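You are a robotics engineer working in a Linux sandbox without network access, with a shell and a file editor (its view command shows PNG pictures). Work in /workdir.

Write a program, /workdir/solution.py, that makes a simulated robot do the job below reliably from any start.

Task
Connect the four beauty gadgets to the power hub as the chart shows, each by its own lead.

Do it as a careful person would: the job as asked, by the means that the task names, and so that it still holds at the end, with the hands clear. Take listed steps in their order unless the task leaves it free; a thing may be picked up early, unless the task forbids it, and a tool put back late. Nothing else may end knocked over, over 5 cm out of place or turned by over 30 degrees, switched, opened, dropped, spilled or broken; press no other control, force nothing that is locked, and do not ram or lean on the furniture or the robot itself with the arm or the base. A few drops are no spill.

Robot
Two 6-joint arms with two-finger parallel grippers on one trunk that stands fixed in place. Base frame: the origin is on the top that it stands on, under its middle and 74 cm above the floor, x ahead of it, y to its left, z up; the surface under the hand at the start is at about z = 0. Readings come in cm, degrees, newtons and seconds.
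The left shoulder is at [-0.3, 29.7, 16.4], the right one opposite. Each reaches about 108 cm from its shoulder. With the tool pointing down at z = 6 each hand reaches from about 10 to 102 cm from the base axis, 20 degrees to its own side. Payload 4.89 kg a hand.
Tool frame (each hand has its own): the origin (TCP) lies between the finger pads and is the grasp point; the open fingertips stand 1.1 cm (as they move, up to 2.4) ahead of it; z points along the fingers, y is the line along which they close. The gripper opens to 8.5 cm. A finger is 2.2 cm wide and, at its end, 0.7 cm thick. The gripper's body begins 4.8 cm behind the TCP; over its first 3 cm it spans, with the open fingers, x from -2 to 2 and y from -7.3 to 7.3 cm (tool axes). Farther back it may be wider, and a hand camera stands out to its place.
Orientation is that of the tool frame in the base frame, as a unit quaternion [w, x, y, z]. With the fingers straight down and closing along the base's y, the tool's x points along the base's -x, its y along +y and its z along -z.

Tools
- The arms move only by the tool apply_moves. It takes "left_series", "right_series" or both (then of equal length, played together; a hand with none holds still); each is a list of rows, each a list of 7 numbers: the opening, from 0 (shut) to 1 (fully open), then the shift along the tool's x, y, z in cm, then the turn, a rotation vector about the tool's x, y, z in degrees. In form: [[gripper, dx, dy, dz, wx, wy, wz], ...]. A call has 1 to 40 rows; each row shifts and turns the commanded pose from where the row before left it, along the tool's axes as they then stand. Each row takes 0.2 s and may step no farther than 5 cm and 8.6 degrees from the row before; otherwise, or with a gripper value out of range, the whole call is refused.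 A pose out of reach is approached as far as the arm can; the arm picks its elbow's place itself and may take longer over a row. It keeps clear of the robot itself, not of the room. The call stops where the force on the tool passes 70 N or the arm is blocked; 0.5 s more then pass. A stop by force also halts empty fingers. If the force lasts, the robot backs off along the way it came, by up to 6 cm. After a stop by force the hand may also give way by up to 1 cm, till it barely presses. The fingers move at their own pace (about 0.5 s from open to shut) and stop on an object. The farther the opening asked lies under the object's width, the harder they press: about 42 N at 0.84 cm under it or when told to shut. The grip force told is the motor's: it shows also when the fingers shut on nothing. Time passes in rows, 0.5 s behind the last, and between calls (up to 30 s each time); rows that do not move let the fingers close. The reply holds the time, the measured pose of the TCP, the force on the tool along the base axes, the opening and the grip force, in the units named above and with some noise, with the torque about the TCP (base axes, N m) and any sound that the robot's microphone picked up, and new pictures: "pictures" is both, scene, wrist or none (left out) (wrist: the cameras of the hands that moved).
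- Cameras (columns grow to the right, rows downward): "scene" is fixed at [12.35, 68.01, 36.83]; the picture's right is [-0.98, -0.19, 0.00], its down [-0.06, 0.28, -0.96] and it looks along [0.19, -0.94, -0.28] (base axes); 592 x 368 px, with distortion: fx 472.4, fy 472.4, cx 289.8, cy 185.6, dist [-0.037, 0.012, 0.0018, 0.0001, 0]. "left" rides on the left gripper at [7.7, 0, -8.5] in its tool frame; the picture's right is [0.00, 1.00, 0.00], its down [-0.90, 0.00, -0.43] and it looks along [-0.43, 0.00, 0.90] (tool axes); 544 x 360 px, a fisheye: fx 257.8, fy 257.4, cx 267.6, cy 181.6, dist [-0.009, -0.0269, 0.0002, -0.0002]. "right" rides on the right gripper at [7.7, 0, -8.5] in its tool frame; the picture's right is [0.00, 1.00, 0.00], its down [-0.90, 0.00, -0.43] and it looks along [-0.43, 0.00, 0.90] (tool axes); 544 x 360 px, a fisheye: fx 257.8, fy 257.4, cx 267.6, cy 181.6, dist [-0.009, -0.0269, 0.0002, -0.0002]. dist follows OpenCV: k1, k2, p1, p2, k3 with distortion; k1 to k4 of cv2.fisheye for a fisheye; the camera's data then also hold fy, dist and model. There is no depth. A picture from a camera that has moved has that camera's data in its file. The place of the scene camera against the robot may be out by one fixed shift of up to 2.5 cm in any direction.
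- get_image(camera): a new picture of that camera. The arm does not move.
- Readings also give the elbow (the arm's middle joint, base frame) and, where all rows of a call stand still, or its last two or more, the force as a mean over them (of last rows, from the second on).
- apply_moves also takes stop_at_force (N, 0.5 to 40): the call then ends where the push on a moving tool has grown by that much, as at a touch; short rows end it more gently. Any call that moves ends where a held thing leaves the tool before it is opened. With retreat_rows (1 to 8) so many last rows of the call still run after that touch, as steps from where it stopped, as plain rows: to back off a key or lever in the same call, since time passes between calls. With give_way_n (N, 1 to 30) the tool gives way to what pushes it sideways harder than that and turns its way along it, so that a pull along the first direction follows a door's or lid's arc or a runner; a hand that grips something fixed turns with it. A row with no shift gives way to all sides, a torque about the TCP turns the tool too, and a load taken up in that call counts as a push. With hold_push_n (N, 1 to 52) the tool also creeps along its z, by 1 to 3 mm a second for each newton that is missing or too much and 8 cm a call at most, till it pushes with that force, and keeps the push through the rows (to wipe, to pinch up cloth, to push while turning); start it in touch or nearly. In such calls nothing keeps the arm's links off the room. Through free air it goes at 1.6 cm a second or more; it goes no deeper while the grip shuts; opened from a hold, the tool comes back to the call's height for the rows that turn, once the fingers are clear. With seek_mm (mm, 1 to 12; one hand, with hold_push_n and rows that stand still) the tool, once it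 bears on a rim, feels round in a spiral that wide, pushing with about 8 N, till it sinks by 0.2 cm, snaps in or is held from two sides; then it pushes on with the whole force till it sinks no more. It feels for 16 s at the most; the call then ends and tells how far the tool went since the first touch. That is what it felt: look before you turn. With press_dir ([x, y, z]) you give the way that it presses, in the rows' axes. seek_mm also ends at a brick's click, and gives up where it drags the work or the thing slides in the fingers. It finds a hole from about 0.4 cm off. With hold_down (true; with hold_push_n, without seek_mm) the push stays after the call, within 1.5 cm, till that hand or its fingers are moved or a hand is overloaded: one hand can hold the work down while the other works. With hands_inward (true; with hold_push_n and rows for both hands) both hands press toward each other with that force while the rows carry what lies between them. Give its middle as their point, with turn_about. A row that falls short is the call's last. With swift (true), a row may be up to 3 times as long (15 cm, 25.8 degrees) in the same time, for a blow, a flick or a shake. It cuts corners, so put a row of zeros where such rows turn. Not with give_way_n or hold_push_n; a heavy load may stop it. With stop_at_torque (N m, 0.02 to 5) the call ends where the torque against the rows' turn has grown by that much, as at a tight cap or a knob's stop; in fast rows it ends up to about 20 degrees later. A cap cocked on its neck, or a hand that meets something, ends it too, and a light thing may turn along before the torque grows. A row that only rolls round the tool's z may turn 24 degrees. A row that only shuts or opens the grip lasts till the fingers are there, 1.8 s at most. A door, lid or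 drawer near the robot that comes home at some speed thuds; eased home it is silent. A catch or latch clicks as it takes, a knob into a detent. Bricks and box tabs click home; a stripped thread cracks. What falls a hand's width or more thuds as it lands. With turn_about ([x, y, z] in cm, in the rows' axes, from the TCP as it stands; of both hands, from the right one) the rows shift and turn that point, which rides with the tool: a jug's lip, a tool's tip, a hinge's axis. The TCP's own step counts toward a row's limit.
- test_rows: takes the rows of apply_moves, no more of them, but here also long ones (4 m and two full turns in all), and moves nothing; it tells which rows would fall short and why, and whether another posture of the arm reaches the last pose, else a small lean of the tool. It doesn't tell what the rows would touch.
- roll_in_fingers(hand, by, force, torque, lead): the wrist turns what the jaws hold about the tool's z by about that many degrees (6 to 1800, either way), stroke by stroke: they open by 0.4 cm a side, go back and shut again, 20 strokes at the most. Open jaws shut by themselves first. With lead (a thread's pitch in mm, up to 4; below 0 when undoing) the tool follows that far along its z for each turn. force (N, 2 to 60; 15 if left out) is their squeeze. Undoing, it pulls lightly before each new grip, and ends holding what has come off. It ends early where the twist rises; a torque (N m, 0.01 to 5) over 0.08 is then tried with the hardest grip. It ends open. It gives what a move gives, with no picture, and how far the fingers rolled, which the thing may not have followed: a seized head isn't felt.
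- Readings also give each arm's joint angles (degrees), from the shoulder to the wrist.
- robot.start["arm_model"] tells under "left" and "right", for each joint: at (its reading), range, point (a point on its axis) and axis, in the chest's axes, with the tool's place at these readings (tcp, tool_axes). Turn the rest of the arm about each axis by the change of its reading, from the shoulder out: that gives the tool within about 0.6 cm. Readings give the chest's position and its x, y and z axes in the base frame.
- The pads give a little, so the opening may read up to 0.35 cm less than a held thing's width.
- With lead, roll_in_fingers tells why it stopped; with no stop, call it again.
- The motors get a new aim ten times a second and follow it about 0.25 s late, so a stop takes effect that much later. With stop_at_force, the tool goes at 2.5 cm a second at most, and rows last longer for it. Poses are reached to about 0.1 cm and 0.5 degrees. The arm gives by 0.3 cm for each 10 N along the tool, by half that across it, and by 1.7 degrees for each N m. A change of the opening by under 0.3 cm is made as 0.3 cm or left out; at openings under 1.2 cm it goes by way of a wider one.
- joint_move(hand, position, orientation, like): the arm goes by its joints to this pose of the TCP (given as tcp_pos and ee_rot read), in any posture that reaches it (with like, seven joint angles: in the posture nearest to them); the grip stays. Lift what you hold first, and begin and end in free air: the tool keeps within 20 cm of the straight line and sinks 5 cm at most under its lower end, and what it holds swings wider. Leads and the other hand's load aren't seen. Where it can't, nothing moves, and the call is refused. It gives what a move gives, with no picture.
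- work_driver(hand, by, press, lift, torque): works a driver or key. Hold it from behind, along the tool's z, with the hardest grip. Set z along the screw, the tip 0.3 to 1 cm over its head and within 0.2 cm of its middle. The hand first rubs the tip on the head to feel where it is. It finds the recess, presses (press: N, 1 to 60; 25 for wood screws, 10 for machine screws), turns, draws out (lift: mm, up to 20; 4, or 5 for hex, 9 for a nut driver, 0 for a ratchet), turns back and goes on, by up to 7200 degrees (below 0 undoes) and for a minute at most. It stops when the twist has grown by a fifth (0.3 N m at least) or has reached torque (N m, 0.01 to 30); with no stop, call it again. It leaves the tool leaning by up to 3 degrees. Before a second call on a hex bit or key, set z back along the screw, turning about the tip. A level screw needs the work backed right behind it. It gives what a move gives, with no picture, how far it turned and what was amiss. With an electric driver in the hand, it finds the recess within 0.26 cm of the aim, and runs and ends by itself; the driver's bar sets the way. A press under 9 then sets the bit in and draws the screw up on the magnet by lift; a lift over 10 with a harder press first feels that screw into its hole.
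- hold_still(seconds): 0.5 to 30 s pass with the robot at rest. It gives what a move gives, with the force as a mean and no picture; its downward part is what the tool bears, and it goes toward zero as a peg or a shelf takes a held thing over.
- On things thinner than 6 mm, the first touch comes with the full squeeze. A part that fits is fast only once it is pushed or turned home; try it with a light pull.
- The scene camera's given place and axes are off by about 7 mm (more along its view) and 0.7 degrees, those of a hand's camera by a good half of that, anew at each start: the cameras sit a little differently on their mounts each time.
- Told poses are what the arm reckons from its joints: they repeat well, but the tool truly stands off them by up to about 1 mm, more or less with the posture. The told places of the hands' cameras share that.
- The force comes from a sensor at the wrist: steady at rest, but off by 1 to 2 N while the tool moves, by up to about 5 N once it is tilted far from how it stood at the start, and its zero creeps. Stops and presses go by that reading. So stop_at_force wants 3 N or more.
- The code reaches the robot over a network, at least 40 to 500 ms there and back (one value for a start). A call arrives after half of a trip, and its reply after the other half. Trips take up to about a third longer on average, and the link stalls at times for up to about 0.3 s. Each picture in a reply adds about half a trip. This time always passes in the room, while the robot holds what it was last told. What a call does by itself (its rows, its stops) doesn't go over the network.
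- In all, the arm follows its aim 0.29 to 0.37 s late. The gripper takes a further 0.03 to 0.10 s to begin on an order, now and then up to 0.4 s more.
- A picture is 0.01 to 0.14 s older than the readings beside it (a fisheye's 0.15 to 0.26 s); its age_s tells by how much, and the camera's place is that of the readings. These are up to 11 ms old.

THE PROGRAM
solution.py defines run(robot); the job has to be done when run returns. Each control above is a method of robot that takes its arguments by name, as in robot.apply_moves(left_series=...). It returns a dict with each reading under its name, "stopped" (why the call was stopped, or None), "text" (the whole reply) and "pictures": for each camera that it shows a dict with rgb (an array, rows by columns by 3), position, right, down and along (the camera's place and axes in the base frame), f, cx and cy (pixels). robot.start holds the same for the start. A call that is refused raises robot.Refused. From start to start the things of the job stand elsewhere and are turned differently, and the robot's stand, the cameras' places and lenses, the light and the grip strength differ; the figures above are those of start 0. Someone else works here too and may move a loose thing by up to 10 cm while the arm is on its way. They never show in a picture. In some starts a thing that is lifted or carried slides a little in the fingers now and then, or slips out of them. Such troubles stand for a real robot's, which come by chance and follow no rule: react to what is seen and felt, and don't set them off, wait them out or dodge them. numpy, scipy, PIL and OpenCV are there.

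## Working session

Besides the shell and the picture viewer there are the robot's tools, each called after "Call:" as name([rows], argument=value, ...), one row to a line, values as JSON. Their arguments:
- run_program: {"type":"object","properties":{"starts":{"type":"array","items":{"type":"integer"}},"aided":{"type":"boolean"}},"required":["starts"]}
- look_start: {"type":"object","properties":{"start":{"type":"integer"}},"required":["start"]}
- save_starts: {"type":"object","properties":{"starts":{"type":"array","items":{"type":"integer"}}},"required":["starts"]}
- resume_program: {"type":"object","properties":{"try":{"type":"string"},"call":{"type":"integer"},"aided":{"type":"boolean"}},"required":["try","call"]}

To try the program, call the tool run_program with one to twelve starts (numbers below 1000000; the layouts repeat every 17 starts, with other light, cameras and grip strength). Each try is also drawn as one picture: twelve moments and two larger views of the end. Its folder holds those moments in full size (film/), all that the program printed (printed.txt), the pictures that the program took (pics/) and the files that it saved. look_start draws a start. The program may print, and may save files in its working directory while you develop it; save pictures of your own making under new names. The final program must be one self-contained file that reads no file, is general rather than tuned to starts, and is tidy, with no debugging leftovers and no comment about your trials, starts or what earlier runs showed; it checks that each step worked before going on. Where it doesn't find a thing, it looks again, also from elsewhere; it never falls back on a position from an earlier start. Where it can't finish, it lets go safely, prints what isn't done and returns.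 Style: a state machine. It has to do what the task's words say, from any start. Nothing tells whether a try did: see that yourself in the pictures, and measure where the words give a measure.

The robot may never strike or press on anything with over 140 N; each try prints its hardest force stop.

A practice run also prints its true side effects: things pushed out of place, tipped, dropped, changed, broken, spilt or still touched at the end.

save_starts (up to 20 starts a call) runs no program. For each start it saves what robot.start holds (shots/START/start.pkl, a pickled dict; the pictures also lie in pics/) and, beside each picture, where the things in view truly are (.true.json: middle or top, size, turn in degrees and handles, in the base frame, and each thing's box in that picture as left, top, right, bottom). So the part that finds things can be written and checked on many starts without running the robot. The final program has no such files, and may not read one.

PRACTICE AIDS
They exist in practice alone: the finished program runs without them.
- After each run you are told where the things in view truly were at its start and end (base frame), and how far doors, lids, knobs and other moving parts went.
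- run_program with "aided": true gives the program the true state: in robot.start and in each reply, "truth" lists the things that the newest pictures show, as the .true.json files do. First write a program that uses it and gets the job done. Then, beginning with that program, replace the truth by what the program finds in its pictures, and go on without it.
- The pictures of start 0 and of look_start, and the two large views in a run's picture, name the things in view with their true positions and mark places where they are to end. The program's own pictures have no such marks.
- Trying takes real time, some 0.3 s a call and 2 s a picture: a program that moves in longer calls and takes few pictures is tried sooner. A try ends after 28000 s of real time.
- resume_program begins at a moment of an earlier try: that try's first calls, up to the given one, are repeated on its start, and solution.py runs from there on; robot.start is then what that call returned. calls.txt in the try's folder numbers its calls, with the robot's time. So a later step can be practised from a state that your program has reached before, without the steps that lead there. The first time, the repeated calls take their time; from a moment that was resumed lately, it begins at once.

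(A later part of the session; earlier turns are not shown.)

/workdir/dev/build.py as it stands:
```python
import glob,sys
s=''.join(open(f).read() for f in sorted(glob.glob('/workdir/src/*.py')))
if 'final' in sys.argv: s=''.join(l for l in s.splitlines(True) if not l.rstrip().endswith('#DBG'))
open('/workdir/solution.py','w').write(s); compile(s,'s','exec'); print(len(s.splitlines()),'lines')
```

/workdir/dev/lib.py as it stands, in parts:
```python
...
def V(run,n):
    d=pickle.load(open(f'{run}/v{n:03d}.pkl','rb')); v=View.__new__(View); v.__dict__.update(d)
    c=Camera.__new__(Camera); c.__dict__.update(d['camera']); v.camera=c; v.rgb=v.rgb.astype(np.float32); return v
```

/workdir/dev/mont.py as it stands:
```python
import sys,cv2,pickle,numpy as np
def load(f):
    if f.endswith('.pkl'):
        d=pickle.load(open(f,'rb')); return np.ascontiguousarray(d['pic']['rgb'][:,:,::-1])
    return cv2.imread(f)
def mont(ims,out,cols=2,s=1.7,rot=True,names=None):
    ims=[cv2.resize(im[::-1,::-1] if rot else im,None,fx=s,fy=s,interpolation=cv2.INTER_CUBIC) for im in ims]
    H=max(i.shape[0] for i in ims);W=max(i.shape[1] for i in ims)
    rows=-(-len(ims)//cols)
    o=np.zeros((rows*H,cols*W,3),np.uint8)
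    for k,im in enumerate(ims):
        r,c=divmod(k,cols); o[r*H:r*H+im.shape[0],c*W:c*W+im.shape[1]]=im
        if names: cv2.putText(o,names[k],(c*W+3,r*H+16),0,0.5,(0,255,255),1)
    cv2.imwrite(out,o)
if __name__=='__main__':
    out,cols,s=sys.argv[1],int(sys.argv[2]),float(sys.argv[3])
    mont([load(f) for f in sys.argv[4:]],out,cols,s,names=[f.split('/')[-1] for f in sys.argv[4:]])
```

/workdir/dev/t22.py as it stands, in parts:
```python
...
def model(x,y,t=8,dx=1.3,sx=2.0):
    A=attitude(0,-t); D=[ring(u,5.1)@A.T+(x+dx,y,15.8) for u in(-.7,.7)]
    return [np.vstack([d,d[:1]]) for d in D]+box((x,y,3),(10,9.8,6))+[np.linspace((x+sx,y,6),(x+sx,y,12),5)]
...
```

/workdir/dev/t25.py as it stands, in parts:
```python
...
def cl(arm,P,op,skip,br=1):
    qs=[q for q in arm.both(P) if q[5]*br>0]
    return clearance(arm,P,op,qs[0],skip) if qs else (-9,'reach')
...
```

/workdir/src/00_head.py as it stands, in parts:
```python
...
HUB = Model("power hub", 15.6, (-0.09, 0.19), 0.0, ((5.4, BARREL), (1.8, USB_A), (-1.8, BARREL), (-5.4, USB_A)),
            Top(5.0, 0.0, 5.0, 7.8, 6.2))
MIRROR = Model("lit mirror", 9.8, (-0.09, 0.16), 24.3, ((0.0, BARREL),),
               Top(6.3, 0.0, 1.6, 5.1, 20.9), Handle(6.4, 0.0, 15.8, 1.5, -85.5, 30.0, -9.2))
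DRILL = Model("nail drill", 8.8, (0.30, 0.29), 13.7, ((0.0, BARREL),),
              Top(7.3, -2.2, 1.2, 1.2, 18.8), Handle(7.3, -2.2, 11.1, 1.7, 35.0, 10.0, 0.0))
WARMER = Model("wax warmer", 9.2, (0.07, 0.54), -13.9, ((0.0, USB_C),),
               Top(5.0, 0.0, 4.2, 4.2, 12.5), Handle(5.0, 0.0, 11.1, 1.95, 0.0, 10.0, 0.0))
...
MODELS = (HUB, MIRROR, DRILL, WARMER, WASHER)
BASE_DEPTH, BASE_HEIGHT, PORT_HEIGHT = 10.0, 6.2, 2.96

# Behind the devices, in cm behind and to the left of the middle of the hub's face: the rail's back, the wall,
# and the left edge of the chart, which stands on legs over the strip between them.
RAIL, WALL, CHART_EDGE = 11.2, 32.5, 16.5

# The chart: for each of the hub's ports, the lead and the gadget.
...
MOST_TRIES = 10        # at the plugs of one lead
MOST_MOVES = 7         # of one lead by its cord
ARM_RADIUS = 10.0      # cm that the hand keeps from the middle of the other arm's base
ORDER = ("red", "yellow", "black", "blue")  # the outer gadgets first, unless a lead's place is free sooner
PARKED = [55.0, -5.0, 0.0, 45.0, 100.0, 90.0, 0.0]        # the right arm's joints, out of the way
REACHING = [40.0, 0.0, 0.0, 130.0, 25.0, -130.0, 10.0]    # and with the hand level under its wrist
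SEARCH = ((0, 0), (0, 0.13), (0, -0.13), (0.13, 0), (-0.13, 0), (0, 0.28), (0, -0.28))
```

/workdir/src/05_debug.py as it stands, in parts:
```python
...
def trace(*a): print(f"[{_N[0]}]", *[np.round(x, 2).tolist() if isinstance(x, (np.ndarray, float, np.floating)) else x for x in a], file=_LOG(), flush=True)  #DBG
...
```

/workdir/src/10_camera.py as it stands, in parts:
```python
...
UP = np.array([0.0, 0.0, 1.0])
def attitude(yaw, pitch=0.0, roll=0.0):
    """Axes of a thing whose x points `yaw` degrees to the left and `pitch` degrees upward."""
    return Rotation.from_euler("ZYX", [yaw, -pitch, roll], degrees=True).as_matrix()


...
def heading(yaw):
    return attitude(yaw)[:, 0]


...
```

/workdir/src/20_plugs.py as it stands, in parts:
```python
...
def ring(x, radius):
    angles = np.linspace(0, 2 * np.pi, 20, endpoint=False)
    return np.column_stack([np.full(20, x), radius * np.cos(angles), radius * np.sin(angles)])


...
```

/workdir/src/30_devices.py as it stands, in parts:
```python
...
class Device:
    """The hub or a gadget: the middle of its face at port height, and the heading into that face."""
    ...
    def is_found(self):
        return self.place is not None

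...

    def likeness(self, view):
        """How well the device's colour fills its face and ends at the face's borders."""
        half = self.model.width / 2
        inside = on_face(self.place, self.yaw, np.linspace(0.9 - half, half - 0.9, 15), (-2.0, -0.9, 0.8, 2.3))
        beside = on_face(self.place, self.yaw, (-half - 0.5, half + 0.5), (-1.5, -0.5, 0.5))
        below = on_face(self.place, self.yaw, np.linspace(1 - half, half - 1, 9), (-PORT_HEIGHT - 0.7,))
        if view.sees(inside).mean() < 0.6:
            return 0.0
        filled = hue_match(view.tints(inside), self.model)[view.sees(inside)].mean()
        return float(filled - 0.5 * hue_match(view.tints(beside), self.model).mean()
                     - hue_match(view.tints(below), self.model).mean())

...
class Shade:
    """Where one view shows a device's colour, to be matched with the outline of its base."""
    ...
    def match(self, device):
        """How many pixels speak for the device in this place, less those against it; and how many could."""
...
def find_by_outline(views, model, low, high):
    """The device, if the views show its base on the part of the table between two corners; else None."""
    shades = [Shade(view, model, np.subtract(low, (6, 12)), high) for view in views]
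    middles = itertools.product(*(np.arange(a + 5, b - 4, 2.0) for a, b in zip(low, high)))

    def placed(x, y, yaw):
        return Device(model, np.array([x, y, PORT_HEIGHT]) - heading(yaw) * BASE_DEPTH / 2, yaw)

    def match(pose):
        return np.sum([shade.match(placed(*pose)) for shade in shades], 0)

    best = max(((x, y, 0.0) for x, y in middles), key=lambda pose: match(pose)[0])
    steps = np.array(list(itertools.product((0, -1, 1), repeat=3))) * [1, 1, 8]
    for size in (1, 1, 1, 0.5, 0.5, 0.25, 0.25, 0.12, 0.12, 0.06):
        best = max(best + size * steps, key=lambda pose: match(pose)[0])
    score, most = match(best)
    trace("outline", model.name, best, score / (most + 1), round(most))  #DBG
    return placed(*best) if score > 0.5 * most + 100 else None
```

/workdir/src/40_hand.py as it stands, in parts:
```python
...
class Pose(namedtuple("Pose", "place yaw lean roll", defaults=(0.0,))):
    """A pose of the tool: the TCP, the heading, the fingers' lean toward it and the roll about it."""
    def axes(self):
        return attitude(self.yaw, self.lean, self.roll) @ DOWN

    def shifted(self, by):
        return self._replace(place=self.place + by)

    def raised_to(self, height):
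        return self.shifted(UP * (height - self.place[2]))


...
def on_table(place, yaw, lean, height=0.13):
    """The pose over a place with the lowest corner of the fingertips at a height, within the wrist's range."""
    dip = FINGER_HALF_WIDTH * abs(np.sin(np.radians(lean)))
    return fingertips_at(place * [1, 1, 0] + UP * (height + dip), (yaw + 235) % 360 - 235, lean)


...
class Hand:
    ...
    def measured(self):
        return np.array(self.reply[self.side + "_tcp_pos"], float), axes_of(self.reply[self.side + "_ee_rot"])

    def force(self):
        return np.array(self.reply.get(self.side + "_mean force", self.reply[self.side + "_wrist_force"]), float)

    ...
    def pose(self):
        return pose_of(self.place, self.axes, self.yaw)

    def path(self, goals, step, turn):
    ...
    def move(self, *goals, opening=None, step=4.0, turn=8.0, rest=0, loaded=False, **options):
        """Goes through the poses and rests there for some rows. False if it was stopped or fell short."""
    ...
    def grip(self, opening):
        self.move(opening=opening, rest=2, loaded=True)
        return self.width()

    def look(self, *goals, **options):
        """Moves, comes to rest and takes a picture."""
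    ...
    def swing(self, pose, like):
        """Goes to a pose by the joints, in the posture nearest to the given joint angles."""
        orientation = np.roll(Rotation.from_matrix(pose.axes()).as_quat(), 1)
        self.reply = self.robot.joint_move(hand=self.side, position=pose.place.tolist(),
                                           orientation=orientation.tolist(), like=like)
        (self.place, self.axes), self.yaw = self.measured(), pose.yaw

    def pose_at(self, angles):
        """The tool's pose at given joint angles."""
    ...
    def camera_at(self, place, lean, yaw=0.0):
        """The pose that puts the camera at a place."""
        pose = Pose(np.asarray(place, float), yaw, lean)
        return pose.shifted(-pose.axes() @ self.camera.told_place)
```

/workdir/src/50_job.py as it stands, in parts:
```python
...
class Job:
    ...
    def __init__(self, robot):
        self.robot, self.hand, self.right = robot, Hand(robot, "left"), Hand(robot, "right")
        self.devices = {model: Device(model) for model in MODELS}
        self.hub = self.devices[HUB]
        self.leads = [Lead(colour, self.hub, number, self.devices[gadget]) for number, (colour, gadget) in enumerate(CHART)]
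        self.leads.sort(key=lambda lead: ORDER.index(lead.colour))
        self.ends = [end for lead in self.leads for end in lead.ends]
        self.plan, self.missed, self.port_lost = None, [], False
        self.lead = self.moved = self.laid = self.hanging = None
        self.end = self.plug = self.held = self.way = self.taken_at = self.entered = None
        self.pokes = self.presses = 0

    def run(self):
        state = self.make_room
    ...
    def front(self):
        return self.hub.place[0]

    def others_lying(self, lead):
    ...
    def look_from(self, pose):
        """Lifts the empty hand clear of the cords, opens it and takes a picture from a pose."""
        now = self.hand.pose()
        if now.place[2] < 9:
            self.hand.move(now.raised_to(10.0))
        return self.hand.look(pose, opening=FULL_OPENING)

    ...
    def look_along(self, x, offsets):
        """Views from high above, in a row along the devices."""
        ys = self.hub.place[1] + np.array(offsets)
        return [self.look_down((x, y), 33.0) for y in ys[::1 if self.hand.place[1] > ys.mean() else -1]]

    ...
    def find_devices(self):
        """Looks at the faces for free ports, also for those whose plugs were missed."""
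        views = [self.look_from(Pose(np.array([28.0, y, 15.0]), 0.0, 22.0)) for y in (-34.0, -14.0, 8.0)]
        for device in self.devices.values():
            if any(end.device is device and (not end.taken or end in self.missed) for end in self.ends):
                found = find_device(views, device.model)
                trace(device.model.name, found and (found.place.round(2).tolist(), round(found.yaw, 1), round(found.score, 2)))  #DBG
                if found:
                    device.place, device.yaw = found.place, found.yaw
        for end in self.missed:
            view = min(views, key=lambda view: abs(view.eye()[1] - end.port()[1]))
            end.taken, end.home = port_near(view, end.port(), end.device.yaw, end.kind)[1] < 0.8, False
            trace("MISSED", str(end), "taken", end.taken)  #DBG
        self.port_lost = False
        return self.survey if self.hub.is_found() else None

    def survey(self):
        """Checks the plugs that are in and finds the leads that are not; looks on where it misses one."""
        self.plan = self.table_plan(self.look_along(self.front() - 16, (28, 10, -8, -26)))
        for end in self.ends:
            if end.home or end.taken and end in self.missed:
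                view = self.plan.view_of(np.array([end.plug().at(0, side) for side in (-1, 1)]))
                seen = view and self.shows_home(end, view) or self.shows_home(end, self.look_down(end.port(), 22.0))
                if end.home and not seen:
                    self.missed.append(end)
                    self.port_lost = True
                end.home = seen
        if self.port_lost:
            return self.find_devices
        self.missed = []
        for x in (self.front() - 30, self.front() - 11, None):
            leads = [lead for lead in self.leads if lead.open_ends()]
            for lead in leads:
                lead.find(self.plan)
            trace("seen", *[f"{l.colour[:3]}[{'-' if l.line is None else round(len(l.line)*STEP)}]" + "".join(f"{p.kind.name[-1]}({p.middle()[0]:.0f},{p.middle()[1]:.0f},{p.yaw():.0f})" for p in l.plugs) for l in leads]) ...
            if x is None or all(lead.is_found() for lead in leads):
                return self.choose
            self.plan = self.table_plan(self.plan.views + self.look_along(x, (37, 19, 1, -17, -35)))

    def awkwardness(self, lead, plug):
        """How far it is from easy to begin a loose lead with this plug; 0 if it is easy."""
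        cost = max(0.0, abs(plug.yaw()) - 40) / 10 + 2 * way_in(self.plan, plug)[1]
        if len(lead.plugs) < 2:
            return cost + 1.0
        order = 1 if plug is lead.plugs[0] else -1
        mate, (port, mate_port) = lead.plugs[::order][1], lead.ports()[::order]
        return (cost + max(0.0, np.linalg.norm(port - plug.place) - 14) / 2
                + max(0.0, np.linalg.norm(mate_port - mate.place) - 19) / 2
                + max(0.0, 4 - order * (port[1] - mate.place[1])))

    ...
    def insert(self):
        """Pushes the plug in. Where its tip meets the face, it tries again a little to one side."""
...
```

View /workdir/view/m.png

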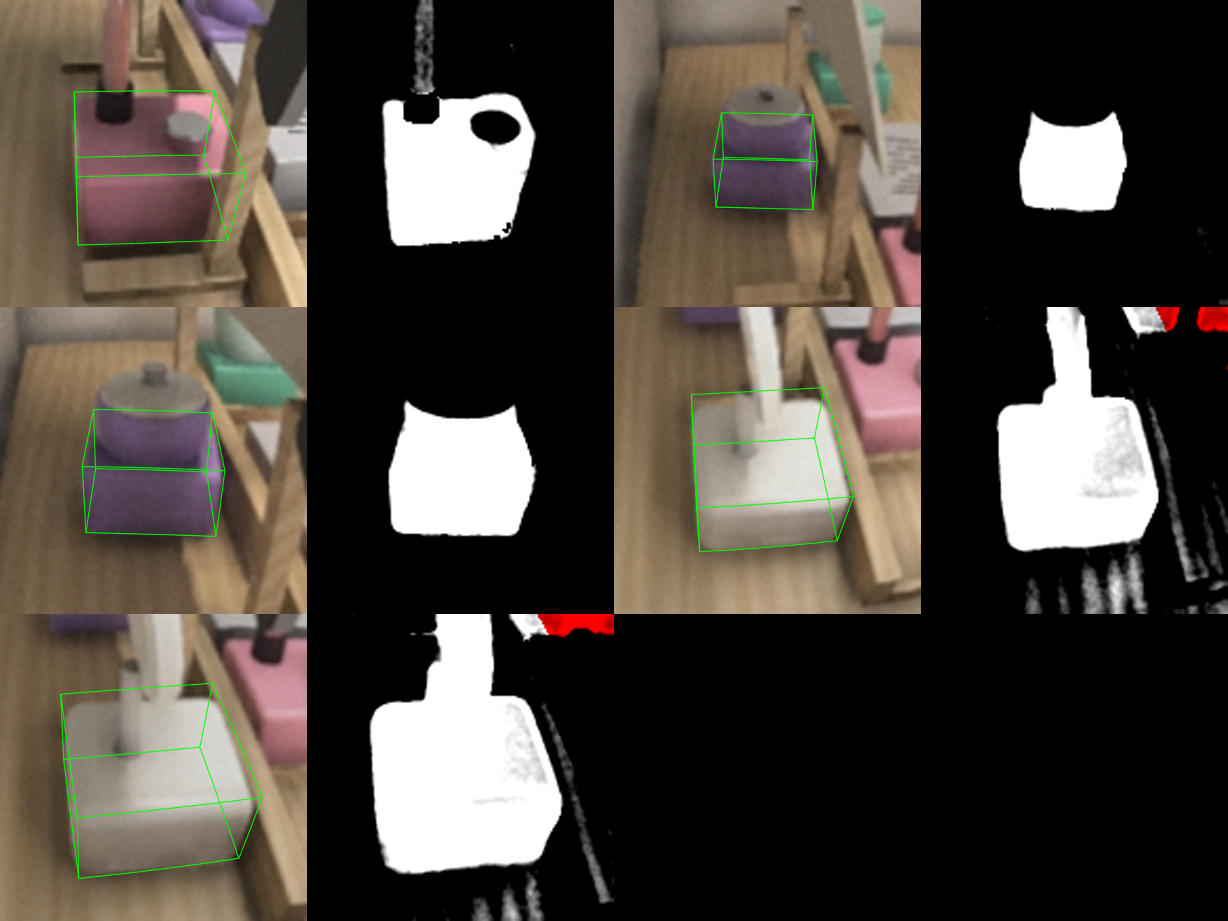

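```bash
cd /workdir && cat > dev/t28.py <<'E'
import sys,time; sys.path.insert(0,'/workdir/dev')
from tri import *
import lib
lib.trace=lambda *a:print('     ',*[np.round(x,2) if not isinstance(x,str) else x for x in a])
PAR=[1.,6.]
def solids(self):
    top,r=self.model.top,PAR[0]; size=np.array([BASE_DEPTH,self.model.width,PAR[1]])
    ways=np.array([w for w in itertools.product((-2,-.7,.7,2),repeat=3)]); 
    base=np.sign(ways)*(size/2-r)+r*ways/np.linalg.norm(ways,axis=1,keepdims=True)+size/2*[1,0,1]
    rounds = ring(0, 1)[:, 1:] * top[2:4] + top[:2]
    return [self.place + (s - PORT_HEIGHT * UP) @ attitude(self.yaw).T for s in (base,np.array([(*p,z) for p in rounds for z in (6,top.height)]))]
Device.solids=solids
for st,m,t,ns in ((2,DRILL,(59.5,-4.2,0),(7,8,9)),(4,WARMER,(60.7,-13.3,-9),(7,8,9)),(12,MIRROR,(59.8,11.6,-1),(7,8))):
    vs=[V(f'/workdir/runs/018_start{st}',n) for n in ns]; sh=[Shade(v,m,(47,-52),(74.5,26)) for v in vs]
    d=Device(m,np.array([t[0],t[1],PORT_HEIGHT])-5*heading(t[2]),t[2]); print(m.name,t)
    res=[]
    for r in (.3,.6,.9,1.2,1.5,1.8):
        for h in (5.6,5.8,6,6.2):
            PAR[:]=r,h; res.append((round(sum(s.match(d)[0] for s in sh)),r,h))
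    print(sorted(res)[::-1][:4])
    for r in (.8,1.2,1.6):
        PAR[:]=r,6; find_by_outline(vs[::len(vs)-1],m,(53.7,-40),(74.5,26))
E
python3 dev/t28.py
```

```text
nail drill (59.5, -4.2, 0)
[(6124, 1.2, 6), (6118, 1.5, 6.2), (6090, 1.5, 6), (6082, 1.2, 5.8)]
      outline nail drill [59.51 -4.13 -1.44] 0.57 7710
      outline nail drill [59.51 -4.06 -1.44] 0.62 7342
      outline nail drill [59.58 -4.06 -2.56] 0.64 6937
wax warmer (60.7, -13.3, -9)
[(7492, 1.5, 6), (7490, 1.5, 5.8), (7488, 1.5, 6.2), (7487, 1.5, 5.6)]
      outline wax warmer [ 60.33 -13.69  -8.96] 0.95 5608
      outline wax warmer [ 60.39 -13.44  -9.44] 0.97 5503
      outline wax warmer [ 60.51 -13.12  -9.52] 0.98 5430
lit mirror (59.8, 11.6, -1)
[(14369, 1.2, 6.2), (14327, 1.5, 6.2), (14275, 1.2, 6), (14221, 0.9, 6)]
      outline lit mirror [59.95 11.25  0.48] 0.95 15339
      outline lit mirror [59.89 11.38  1.52] 0.97 14971
      outline lit mirror [59.89 11.5   2.96] 0.98 14592
```

```bash
cd /workdir && python3 - <<'E'
p='/workdir/src/30_devices.py'; s=open(p).read()
a=s.index('    def solids(self):'); b=s.index('    def likeness(')
s=s[:a]+'''    def solids(self):
        """Points on the rounded corners of the base, and around the upper part."""
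        top, half = self.model.top, np.array([BASE_DEPTH, self.model.width, BASE_HEIGHT]) / 2
        ways = np.array(list(itertools.product((-3, -1, 1, 3), repeat=3)))
        base = np.sign(ways) * (half - ROUNDING) + ROUNDING * ways / np.linalg.norm(ways, axis=1, keepdims=True)
        upper = [(*point, z) for point in ring(0, 1)[:, 1:] * top[2:4] + top[:2] for z in (BASE_HEIGHT, top.height)]
        return [self.at(height=0.0) + solid @ attitude(self.yaw).T for solid in (base + half * (1, 0, 1), upper)]

'''+s[b:]
s=s.replace("return placed(*best) if score > 0.5 * most + 100 else None","return placed(*best) if score > 0.35 * most + 100 else None")
open(p,'w').write(s)

p='/workdir/src/00_head.py'; s=open(p).read()
s=s.replace("BASE_DEPTH, BASE_HEIGHT, PORT_HEIGHT = 10.0, 6.2, 2.96","BASE_DEPTH, BASE_HEIGHT, ROUNDING, PORT_HEIGHT = 10.0, 6.1, 1.3, 2.96")
s=s.replace('''# Behind the devices, in cm behind and to the left of the middle of the hub's face: the rail's back, the wall,
# and the left edge of the chart, which stands on legs over the strip between them.
RAIL, WALL, CHART_EDGE = 11.2, 32.5, 16.5
''','''# Behind the devices lies a strip of table between a rail and the wall, and the chart stands on legs over it.
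# In cm behind and to the left of the middle of the hub's face:
RAIL, WALL, CHART_EDGE = 11.2, 32.5, 16.5
LANE = (22.1, 23.8)    # between these depths the hand passes both the chart's leg and the wall
SIDE_REACH = (18.6, 0.8)  # from the left, the hand reaches a handle that is at least so deep and so far left
HAND_OVER = (20.0, 2.5)   # where the right hand puts a handle that is not
''')
s=s.replace("MOST_MOVES = 7         # of one lead by its cord\n","MOST_MOVES = 7         # of one lead by its cord\nMOST_FETCHES = 14      # looks for gadgets that are not in their bays\n")
open(p,'w').write(s)

p='/workdir/src/50_job.py'; s=open(p).read()
s=s.replace("        self.pokes = self.presses = 0\n\n    def run","        self.row = self.stray = None\n        self.pokes = self.presses = self.fetches = 0\n\n    def run")
s=s.replace('''        return self.hub.place[0]
''','''        return self.row.place[0]

    def bay(self, model):
        return Device(model, self.row.at(across=model.bay))

    def strays(self):
        """The gadgets without a plug that are not in their bays."""
        return [end.device for end in self.ends if end.device is not self.hub and not end.taken and not (
            end.device.is_found() and np.linalg.norm(end.device.place - self.bay(end.device.model).place) < 2.5)]
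''')
s=s.replace("ys = self.hub.place[1] + np.array(offsets)","ys = self.row.place[1] + np.array(offsets)")
s=s.replace('''        views = [self.look_from(Pose(np.array([28.0, y, 15.0]), 0.0, 22.0)) for y in (-34.0, -14.0, 8.0)]
''','''        shift = np.array(SEARCH[self.fetches % len(SEARCH)]) * 25
        views = [self.look_from(Pose(np.append(shift + (28.0, y), 15.0), 0.0, 22.0)) for y in (-34.0, -14.0, 8.0)]
''')
s=s.replace('''                if found:
                    device.place, device.yaw = found.place, found.yaw
''','''                if found:
                    device.place, device.yaw = found.place, found.yaw
                elif device is not self.hub and all(end.device is not device for end in self.missed):
                    device.place = None
''')
s=s.replace('''        self.port_lost = False
        return self.survey if self.hub.is_found() else None
''','''        self.port_lost = False
        if self.row is None and self.hub.is_found():
            self.row = Device(HUB, self.hub.place)
        if self.row and not self.strays():
            return self.survey
        self.fetches += 1
        if self.fetches > MOST_FETCHES:
            return self.row and self.survey
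        if self.row is None:
            return self.find_devices
        if not all(device.is_found() for device in self.strays()):
            return self.search_behind
        self.stray = next((device for device in self.strays() if device.model.handle), None)
        return self.bring_home if self.stray else self.survey
''')
s=s.replace('''    def awkwardness(self''','''    #AWK
    def awkwardness(self''')
s=s.replace("    #AWK\n","")
new='''    # ---- states: bringing a gadget back to its bay

    def search_behind(self):
        """Looks along the strip behind the rail, from its left end, for the nearest of the missing gadgets."""
        hand, row, self.stray = self.hand, self.row, None
        over_row = Pose(row.at(-2.5, 32.5, 36.0), -45.0, 15.0)
        if hand.place[0] < row.at(RAIL)[0]:
            hand.move(over_row)
        views = [self.look_from(hand.camera_at(row.at(23.0, 41.5, 35.0), 20.0, -95.0))]
        corners = row.at(RAIL, -32.0)[:2], row.at(WALL - 0.5, 36.0)[:2]
        found = [find_by_outline(views, device.model, *corners) for device in self.strays() if device.model.handle]
        if any(found) and self.fetches <= MOST_FETCHES:
            nearest = max(filter(None, found), key=lambda device: device.place[1])
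            across = max(nearest.place[1] - row.place[1] + 21, CHART_EDGE + 14)
            views.append(hand.look(hand.camera_at(row.at(23.5, across, 28.0), 20.0, -95.0)))
            self.stray = find_by_outline(views, nearest.model, *corners)
        if self.stray is None:
            hand.move(hand.pose().raised_to(36.0), over_row)
            return self.find_devices
        self.fetches += 1
        depth, across, _ = self.stray.handle() - row.place
        if across > CHART_EDGE:
            return self.bring_home
        return self.draw_out if depth > SIDE_REACH[0] and across > SIDE_REACH[1] else self.hand_over

    def move_stray(self, hand, opening, way_in, way_on):
        """Takes the stray gadget by its handle at the end of one way, sets it down at the end of another,
        and draws the open fingers back from it."""
        width, hold = self.stray.model.handle.width, way_in[-1]
        hand.move(way_in[0], opening=opening, step=3.0)
        if hand.move(*way_in[1:], step=1.0, rest=1, stop_at_force=8):
            if abs(hand.grip(0.0) - width) < 0.4:
                trace("holding", self.stray.model.name, hold.place, hand.width(), hand.force())  #DBG
                hand.move(hold.shifted(0.4 * UP), step=0.2, rest=1, loaded=True)
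                trace("  lifted", hand.width(), hand.force())  #DBG
                hand.move(*way_on, step=1.5, loaded=True, stop_at_force=14)
                trace("  there", hand.measured()[0], hand.width(), hand.force())  #DBG
                if hand.width() > width - 0.6:
                    hand.move(hand.pose().raised_to(hold.place[2]), step=0.4, rest=1, stop_at_force=20)
                trace("  down", hand.measured()[0], hand.width(), hand.force())  #DBG
            else: trace("BAD HOLD", hand.width())  #DBG
            hand.grip(width + 1.6)
        hand.move(hand.pose().shifted(-7 * hand.axes[:, 2]), step=1.5, stop_at_force=12)

    def hand_over(self):
        """The right hand reaches through under the chart and moves the gadget to where the left one gets at it."""
        right, handle = self.right, self.stray.handle()

        def at(place, raised=0.0):
            turn = np.clip(place[1] - self.row.place[1] + 1.5, -8, 8)
            return on_table(place + [0.8, 0, 0], turn - 180, -84.0, handle[2] + raised)

        outside = at(handle * [0, 1, 0] + [self.front() + 4, 0, 0], 0.8)
        right.swing(outside.shifted(12 * UP), REACHING)
        self.move_stray(right, 5.5, [outside, at(handle - [4, 0, 0], 0.2), at(handle)],
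                        [at(self.row.at(*HAND_OVER), 0.4)])
        outside = right.pose().shifted([outside.place[0] - right.place[0], 0, 0.5])
        right.move(outside, outside.shifted([-3, -3, 12]), step=2.0)
        right.swing(right.pose_at(PARKED), PARKED)
        return self.search_behind

    def draw_out(self):
        """Reaches along the strip and carries the gadget out from behind the chart.

        Where the handle is too near the chart's leg, the shutting fingers draw it into the hand's lane.
        """
        hand, row = self.hand, self.row
        (depth, across, _), height = self.stray.handle() - row.place, self.stray.model.handle.height
        past = 0.8 if self.stray.model is WARMER else 1.8

        def at(depth, across, raised=0.0):
            return on_table(row.at(depth, across) + past * heading(-98.0), -98.0, 52.0, height + raised)

        near, far, end = max(LANE[0], depth), LANE[1], CHART_EDGE + 10
        way_in = [at(far, end, 8.0), at(far - 0.3, across + 9, 1.0), at(near + 0.4, across + 3, 0.2), at(near, across)]
        self.move_stray(hand, 2 * (near - depth) + 4.5, way_in,
                        [at(far, across, 1.0), at(far, across + 0.5, 3.2), at(far, end, 3.2)])
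        if hand.place[1] < way_in[0].place[1]:
            hand.move(way_in[0], step=2.0, stop_at_force=12)
        hand.move(hand.pose().raised_to(28.0))
        return self.search_behind

    def bring_home(self):
        """Takes the gadget from above, carries it to the front of the row and slides it into its bay."""
        hand, stray = self.hand, self.stray
        hold, home = stray.hold(), self.bay(stray.model).hold()
        clearance = 3.5
        if stray.place[0] > self.row.at(RAIL)[0]:
            clearance = (MIRROR.top.height if self.devices[MIRROR].is_found() else BASE_HEIGHT) + 2.0
        before = home.shifted([-11.5, 0, 3.5])
        across = before.shifted([0, hold.place[1] - before.place[1], 0])
        above = hold.shifted(-(stray.model.top.height - hold.place[2] + 6) * hold.axes()[:, 2])
        if stray.model is MIRROR:
            across = before
        way_on = [hold.shifted(clearance * UP), across.shifted((clearance - 3.5) * UP), across, before,
                  home.shifted([-8, 0, 1.6]), home.shifted([-3, 0, 1.5]), home.shifted([-0.3, 0, 0.5])]
        hand.move(hand.pose().raised_to(max(hand.place[2], 28.0)), above.raised_to(28.0))
        self.move_stray(hand, 4.5, [above, hold], way_on)
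        hand.move(hand.pose().raised_to(28.0), before.raised_to(28.0))
        return self.find_devices

    # ---- states: choosing what to do next

    def survey(self):'''
s=s.replace("    def survey(self):",new)
open(p,'w').write(s)
E
cat > dev/t26.py <<'E'
from t25 import *
for lean in (48,52,55):
  for yaw in (-98,-100):
    print(lean,yaw,[cl(L,on_table(np.array([x,y,0])+past*heading(yaw),yaw,lean,11.1+dz),op,('drill',))[:2] for x,y,past,dz,op in ((64.6,-6.4,1.8,0,8.5),(65,-3.4,1.8,.2,8.5),(65.5,-.4,1.8,.6,8.5),(66.3,-6.4,1.8,1,2),(66.3,-6,1.8,3.2,2),(66.3,18,1.8,0,2),(64.6,-7.7,.8,0,8.5))])
E
(cd dev; python3 t26.py); python3 dev/build.py
```

```text
48 -98 [(1.2, 'board'), (1.1, 'legL'), (1.4, 'legL'), (1.4, 'wall'), (1.4, 'wall'), (1.4, 'wall'), (1.0, 'board')]
48 -100 [(1.2, 'board'), (1.3, 'legL'), (1.3, 'wall'), (0.8, 'wall'), (0.8, 'wall'), (0.8, 'wall'), (1.0, 'board')]
52 -98 [(1.4, 'legL'), (1.1, 'legL'), (1.4, 'wall'), (1.3, 'wall'), (1.3, 'wall'), (1.3, 'wall'), (1.6, 'board')]
52 -100 [(1.5, 'legL'), (1.2, 'legL'), (1.2, 'wall'), (0.5, 'wall'), (0.5, 'wall'), (0.5, 'wall'), (1.8, 'board')]
55 -98 [(0.8, 'mirror'), (1.0, 'legL'), (1.4, 'wall'), (1.2, 'wall'), (1.2, 'wall'), (1.2, 'wall'), (0.8, 'mirror')]
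55 -100 [(1.4, 'legL'), (1.2, 'legL'), (1.1, 'wall'), (0.3, 'wall'), (0.3, 'wall'), (0.3, 'wall'), (1.7, 'legL')]
1596 lines
```

```bash
cd /workdir && ls && wc -l src/*.py && cat src/00_head.py src/10_camera.py
```

```text
dev
pics
runs
shots
solution.py
src
start0
view
   75 src/00_head.py
    8 src/05_debug.py
  182 src/10_camera.py
  227 src/20_plugs.py
  166 src/25_cords.py
  182 src/30_devices.py
  160 src/40_hand.py
  596 src/50_job.py
 1596 total
"""Connects the four beauty gadgets to the power hub as the chart shows."""
import itertools
from collections import namedtuple

import cv2
import numpy as np
from scipy import ndimage, sparse
from scipy.optimize import least_squares
from scipy.sparse import csgraph
from scipy.spatial.transform import Rotation

# The gripper (cm).
FINGER_HALF_WIDTH = 1.1
FINGER_THICK = 0.7
OPEN_TIP = 1.1
SHUT_TIP = 2.4
FULL_OPENING = 8.5

# A plug is a metal tip, a body and a strain relief; its origin is the middle of the body's front (cm).
Kind = namedtuple("Kind", "name width height body tip relief socket_width socket_height")
BARREL = Kind("barrel", 1.2, 1.2, 2.6, 1.0, 1.0, 0.65, 0.65)
USB_A = Kind("USB-A", 1.8, 1.0, 2.55, 0.95, 1.0, 1.35, 0.6)
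USB_C = Kind("USB-C", 1.4, 0.9, 2.5, 0.7, 1.0, 0.95, 0.35)
RELIEF_RADII = (0.38, 0.24)
LEAD_LENGTH = 40.0

# The devices: the base's width and hue (log red/green, log blue/green, against the table), the bay's place
# to the left of the hub's, the ports (place to the left of the face's middle, kind of plug), the upper part
# (its middle behind and to the left of the face's, its half depth and half width, its top) and the handle
# (its place, the height of the fingertips on it, its width, and the heading, lean and roll of a hand from above).
Model = namedtuple("Model", "name width hue bay ports top handle", defaults=(None,))
Top = namedtuple("Top", "depth across half_depth half_width height")
Handle = namedtuple("Handle", "depth across height width yaw lean roll")
HUB = Model("power hub", 15.6, (-0.09, 0.19), 0.0, ((5.4, BARREL), (1.8, USB_A), (-1.8, BARREL), (-5.4, USB_A)),
            Top(5.0, 0.0, 5.0, 7.8, 6.2))
MIRROR = Model("lit mirror", 9.8, (-0.09, 0.16), 24.3, ((0.0, BARREL),),
               Top(6.3, 0.0, 1.6, 5.1, 20.9), Handle(6.4, 0.0, 15.8, 1.5, -85.5, 30.0, -9.2))
DRILL = Model("nail drill", 8.8, (0.30, 0.29), 13.7, ((0.0, BARREL),),
              Top(7.3, -2.2, 1.2, 1.2, 18.8), Handle(7.3, -2.2, 11.1, 1.7, 35.0, 10.0, 0.0))
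WARMER = Model("wax warmer", 9.2, (0.07, 0.54), -13.9, ((0.0, USB_C),),
               Top(5.0, 0.0, 4.2, 4.2, 12.5), Handle(5.0, 0.0, 11.1, 1.95, 0.0, 10.0, 0.0))
WASHER = Model("brush washer", 9.2, (-0.59, 0.04), -24.5, ((0.0, USB_C),),
               Top(5.0, 0.0, 4.0, 4.0, 14.2))
MODELS = (HUB, MIRROR, DRILL, WARMER, WASHER)
BASE_DEPTH, BASE_HEIGHT, ROUNDING, PORT_HEIGHT = 10.0, 6.1, 1.3, 2.96

# Behind the devices lies a strip of table between a rail and the wall, and the chart stands on legs over it.
# In cm behind and to the left of the middle of the hub's face:
RAIL, WALL, CHART_EDGE = 11.2, 32.5, 16.5
LANE = (22.1, 23.8)    # between these depths the hand passes both the chart's leg and the wall
SIDE_REACH = (18.6, 0.8)  # from the left, the hand reaches a handle that is at least so deep and so far left
HAND_OVER = (20.0, 2.5)   # where the right hand puts a handle that is not

# The chart: for each of the hub's ports, the lead and the gadget.
CHART = (("red", MIRROR), ("blue", WARMER), ("black", DRILL), ("yellow", WASHER))

# How the work is done.
LEAN = 15.0            # degrees, of the fingers while they hold a plug
HOLD_AT = -1.45        # cm from the front of a plug's body: where the fingertips hold it
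SIDE_GAP = 0.45        # cm between each open finger and what it is to take
CORD_ROOM = 0.8        # cm, the width that is allowed for a cord
CLEAR = 0.008          # the share of the fingers' place that other cords may cover
CARRY_HEIGHT = 4.5     # cm, of the fingertips with a plug
SNAG = 6.0             # N, a pull that means that a lead has caught on something
FIRM = 15.0            # N, a push that is more than a plug's friction in its port
MOST_PUSH = 55.0       # N
STIFFNESS = 26.0       # N/cm, of the arm behind a plug
MOST_TRIES = 10        # at the plugs of one lead
MOST_MOVES = 7         # of one lead by its cord
MOST_FETCHES = 14      # looks for gadgets that are not in their bays
ARM_RADIUS = 10.0      # cm that the hand keeps from the middle of the other arm's base
ORDER = ("red", "yellow", "black", "blue")  # the outer gadgets first, unless a lead's place is free sooner
PARKED = [55.0, -5.0, 0.0, 45.0, 100.0, 90.0, 0.0]        # the right arm's joints, out of the way
REACHING = [40.0, 0.0, 0.0, 130.0, 25.0, -130.0, 10.0]    # and with the hand level under its wrist
SEARCH = ((0, 0), (0, 0.13), (0, -0.13), (0.13, 0), (-0.13, 0), (0, 0.28), (0, -0.28))
# ---------------------------------------------------------------- geometry and pictures

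DOWN = np.diag([-1.0, 1.0, -1.0])
UP = np.array([0.0, 0.0, 1.0])


def attitude(yaw, pitch=0.0, roll=0.0):
    """Axes of a thing whose x points `yaw` degrees to the left and `pitch` degrees upward."""
    return Rotation.from_euler("ZYX", [yaw, -pitch, roll], degrees=True).as_matrix()


def tool_axes(yaw, lean):
    """Tool axes with the fingers down, leaning `lean` degrees toward the heading `yaw`."""
    return attitude(yaw, lean) @ DOWN


def heading(yaw):
    return attitude(yaw)[:, 0]


def yaw_of(direction):
    return float(np.degrees(np.arctan2(direction[1], direction[0])))


def wrap(angle):
    return (angle + 180.0) % 360.0 - 180.0


def turned(rotvec):
    return Rotation.from_rotvec(rotvec).as_matrix()


def rotvec_of(axes):
    return Rotation.from_matrix(axes).as_rotvec()


def axes_of(quaternion):
    return Rotation.from_quat(np.roll(quaternion, -1)).as_matrix()


def blur(image, sigma):
    return cv2.GaussianBlur(image, (0, 0), sigma)


def sample(image, pixels):
    """The image's values at sub-pixel places, given as a rows x columns x 2 array."""
    pixels = pixels.astype(np.float32)
    return cv2.remap(image, pixels[..., 0], pixels[..., 1], cv2.INTER_LINEAR)


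def picture_axes(picture):
    left, _, right = np.linalg.svd(np.column_stack([picture[k] for k in ("right", "down", "along")]))
    return left @ right


class Camera:
    """The hand's camera: its place in the tool frame, as told and as calibrated, and its colour cast."""

    def __init__(self, reading, side):
        axes, picture = axes_of(reading[side + "_ee_rot"]), reading["pictures"][side]
        self.told_place = axes.T @ (np.asarray(picture["position"]) - reading[side + "_tcp_pos"])
        self.told_axes = axes.T @ picture_axes(picture)
        self.error = np.zeros(6)
        self.table_colour = np.ones(3, np.float32)

    def pose(self):
        return self.told_place + self.error[:3], self.told_axes @ turned(np.radians(self.error[3:]))


class View:
    """A picture of the hand's fisheye camera, with the tool's pose at that moment."""

    def __init__(self, picture, camera, opening):
        self.rgb = np.asarray(picture["rgb"], np.float32)
        self.focal = np.array([picture["f"], picture["fy"]])
        self.middle = np.array([picture["cx"], picture["cy"]])
        self.dist = np.asarray(picture["dist"], float)
        self.camera, self.opening = camera, opening
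        self.axes = picture_axes(picture) @ camera.told_axes.T
        self.tcp = np.asarray(picture["position"]) - self.axes @ camera.told_place

    def eye(self):
        return self.tcp + self.axes @ self.camera.pose()[0]

    def bent(self, angle):
        k, square = self.dist, angle * angle
        return angle * (1 + square * (k[0] + square * (k[1] + square * (k[2] + square * k[3]))))

    def project_tool(self, points):
        place, axes = self.camera.pose()
        seen = (np.asarray(points) - place) @ axes
        radius = np.hypot(seen[..., 0], seen[..., 1]) + 1e-9
        angle = np.minimum(np.arctan2(radius, seen[..., 2]), 1.4)
        return seen[..., :2] * (self.bent(angle) / radius)[..., None] * self.focal + self.middle

    def project(self, points):
        return self.project_tool((np.asarray(points) - self.tcp) @ self.axes)

    def ray(self, pixels):
        flat = (np.asarray(pixels, float) - self.middle) / self.focal
        radius = np.linalg.norm(flat, axis=-1, keepdims=True) + 1e-9
        angle = radius
        for _ in range(8):
            angle = angle + radius - self.bent(angle)
        seen = np.concatenate([flat / radius * np.sin(angle), np.cos(angle)], -1)
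        return seen @ (self.axes @ self.camera.pose()[1]).T

    def tints(self, points):
        """The colours at these points, as multiples of the table's colour."""
        return sample(self.rgb, self.project(points)) / self.camera.table_colour

    def sees(self, points):
        """Which points lie in the picture and are not behind the gripper."""
        place = self.camera.pose()[0]
        rays = (np.asarray(points) - self.tcp) @ self.axes - place
        level = place + rays * ((OPEN_TIP - place[2]) / np.maximum(rays[..., 2:], 1e-3))
        between = (np.abs(level[..., 1]) < self.opening / 2 - 0.4) & (level[..., 0] > -7)
        offset = self.project(points) - self.middle
        inside = (np.hypot(offset[..., 0], offset[..., 1]) < 240) & (np.abs(offset[..., 1]) < 172)
        return inside & (between | (level[..., 0] > FINGER_HALF_WIDTH + 0.4))

    def at_height(self, pixels, height):
        ray, eye = self.ray(pixels), self.eye()
        return eye + ray * ((height - eye[2]) / ray[..., 2:])


# ---------------------------------------------------------------- calibration on the fingertips

def fingertip_edges(opening):
    """Points on the edges of the open pads (tool frame), and beside each a point on its brighter side."""
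    inner, far, near, tip, root = opening / 2 - 0.133, -0.84, 1.045, 0.8, -2.617
    rubber, outer = inner + 0.303, inner + 0.818
    edges = [((far, inner, tip - 0.3), (far, inner, tip - 2.0), (0, -1, 0), 8),
             ((far + 0.3, inner, tip), (near - 0.3, inner, tip), (0, -1, 0), 8),
             ((near, inner + 0.05, tip), (near, inner + 0.2, tip), (0, 0, 1), 6),
             ((near, rubber, tip - 0.3), (near, rubber, root + 0.3), (0, 1, 0), 10),
             ((near, outer, tip - 1.1), (near, outer, root + 0.3), (0, -1, 0), 10),
             ((near, rubber + 0.1, root), (near, outer - 0.1, root), (0, 0, 1), 5)]
    points, ahead, bright = [], [], []
    for mirror in (np.array([1, 1, 1]), np.array([1, -1, 1])):
        for start, end, side, count in edges:
            line = np.linspace(start, end, count)
            points.append(line * mirror)
            ahead.append((line + 0.02 * np.subtract(end, start)) * mirror)
            bright.append((line + 0.05 * np.array(side)) * mirror)
    return np.vstack(points), np.vstack(ahead), np.vstack(bright)


def calibrate(views):
    """Corrects the camera's mount so that the open fingertips show where they are. Returns the misfit (px)."""
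    view, camera = views[0], views[0].camera
    grey = np.median([v.rgb.mean(2) for v in views], axis=0).astype(np.float32)
    points, ahead, bright = fingertip_edges(view.opening)
    camera.error = np.zeros(6)
    pixels = view.project_tool(points)
    normal = (view.project_tool(ahead) - pixels) @ np.array([[0.0, 1.0], [-1.0, 0.0]])
    normal /= np.linalg.norm(normal, axis=1, keepdims=True)
    normal *= np.sign(np.sum(normal * (view.project_tool(bright) - pixels), 1))[:, None]

    def slopes(image, places):
        return sample(image, places + 0.7 * normal) - sample(image, places - 0.7 * normal)

    def placed(error):
        camera.error = np.asarray(error, float)
        return view.project_tool(points)

    soft, steps = blur(np.log(grey + 10), 1.3), np.arange(-1.1, 1.11, 0.1)
    trials = [(x, y, z, 0, 0, 0) for x in steps for y in steps for z in steps]
    scores = np.clip(slopes(soft, np.array([placed(t) for t in trials])), -0.12, 0.12).sum(1)
    error = np.array(trials[int(np.argmax(scores))], float)
    sharp, reach = blur(grey, 0.6), np.linspace(-2.5, 2.5, 21)
    for _ in range(3):
        pixels = placed(error)
        slope = slopes(sharp, pixels + reach[:, None, None] * normal)
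        weight = np.maximum(slope - 0.5 * np.maximum(slope.max(0), 0), 1e-6)
        found = pixels + normal * ((weight * reach[:, None]).sum(0) / weight.sum(0))[:, None]

        def misfit(e):
            return np.concatenate([np.sum((placed(e) - found) * normal, 1), e[:3] / 0.5, e[3:] / 0.3])

        error = least_squares(misfit, error, loss="soft_l1", f_scale=0.4).x
    return float(np.median(np.abs(misfit(error)[:-6])))
```

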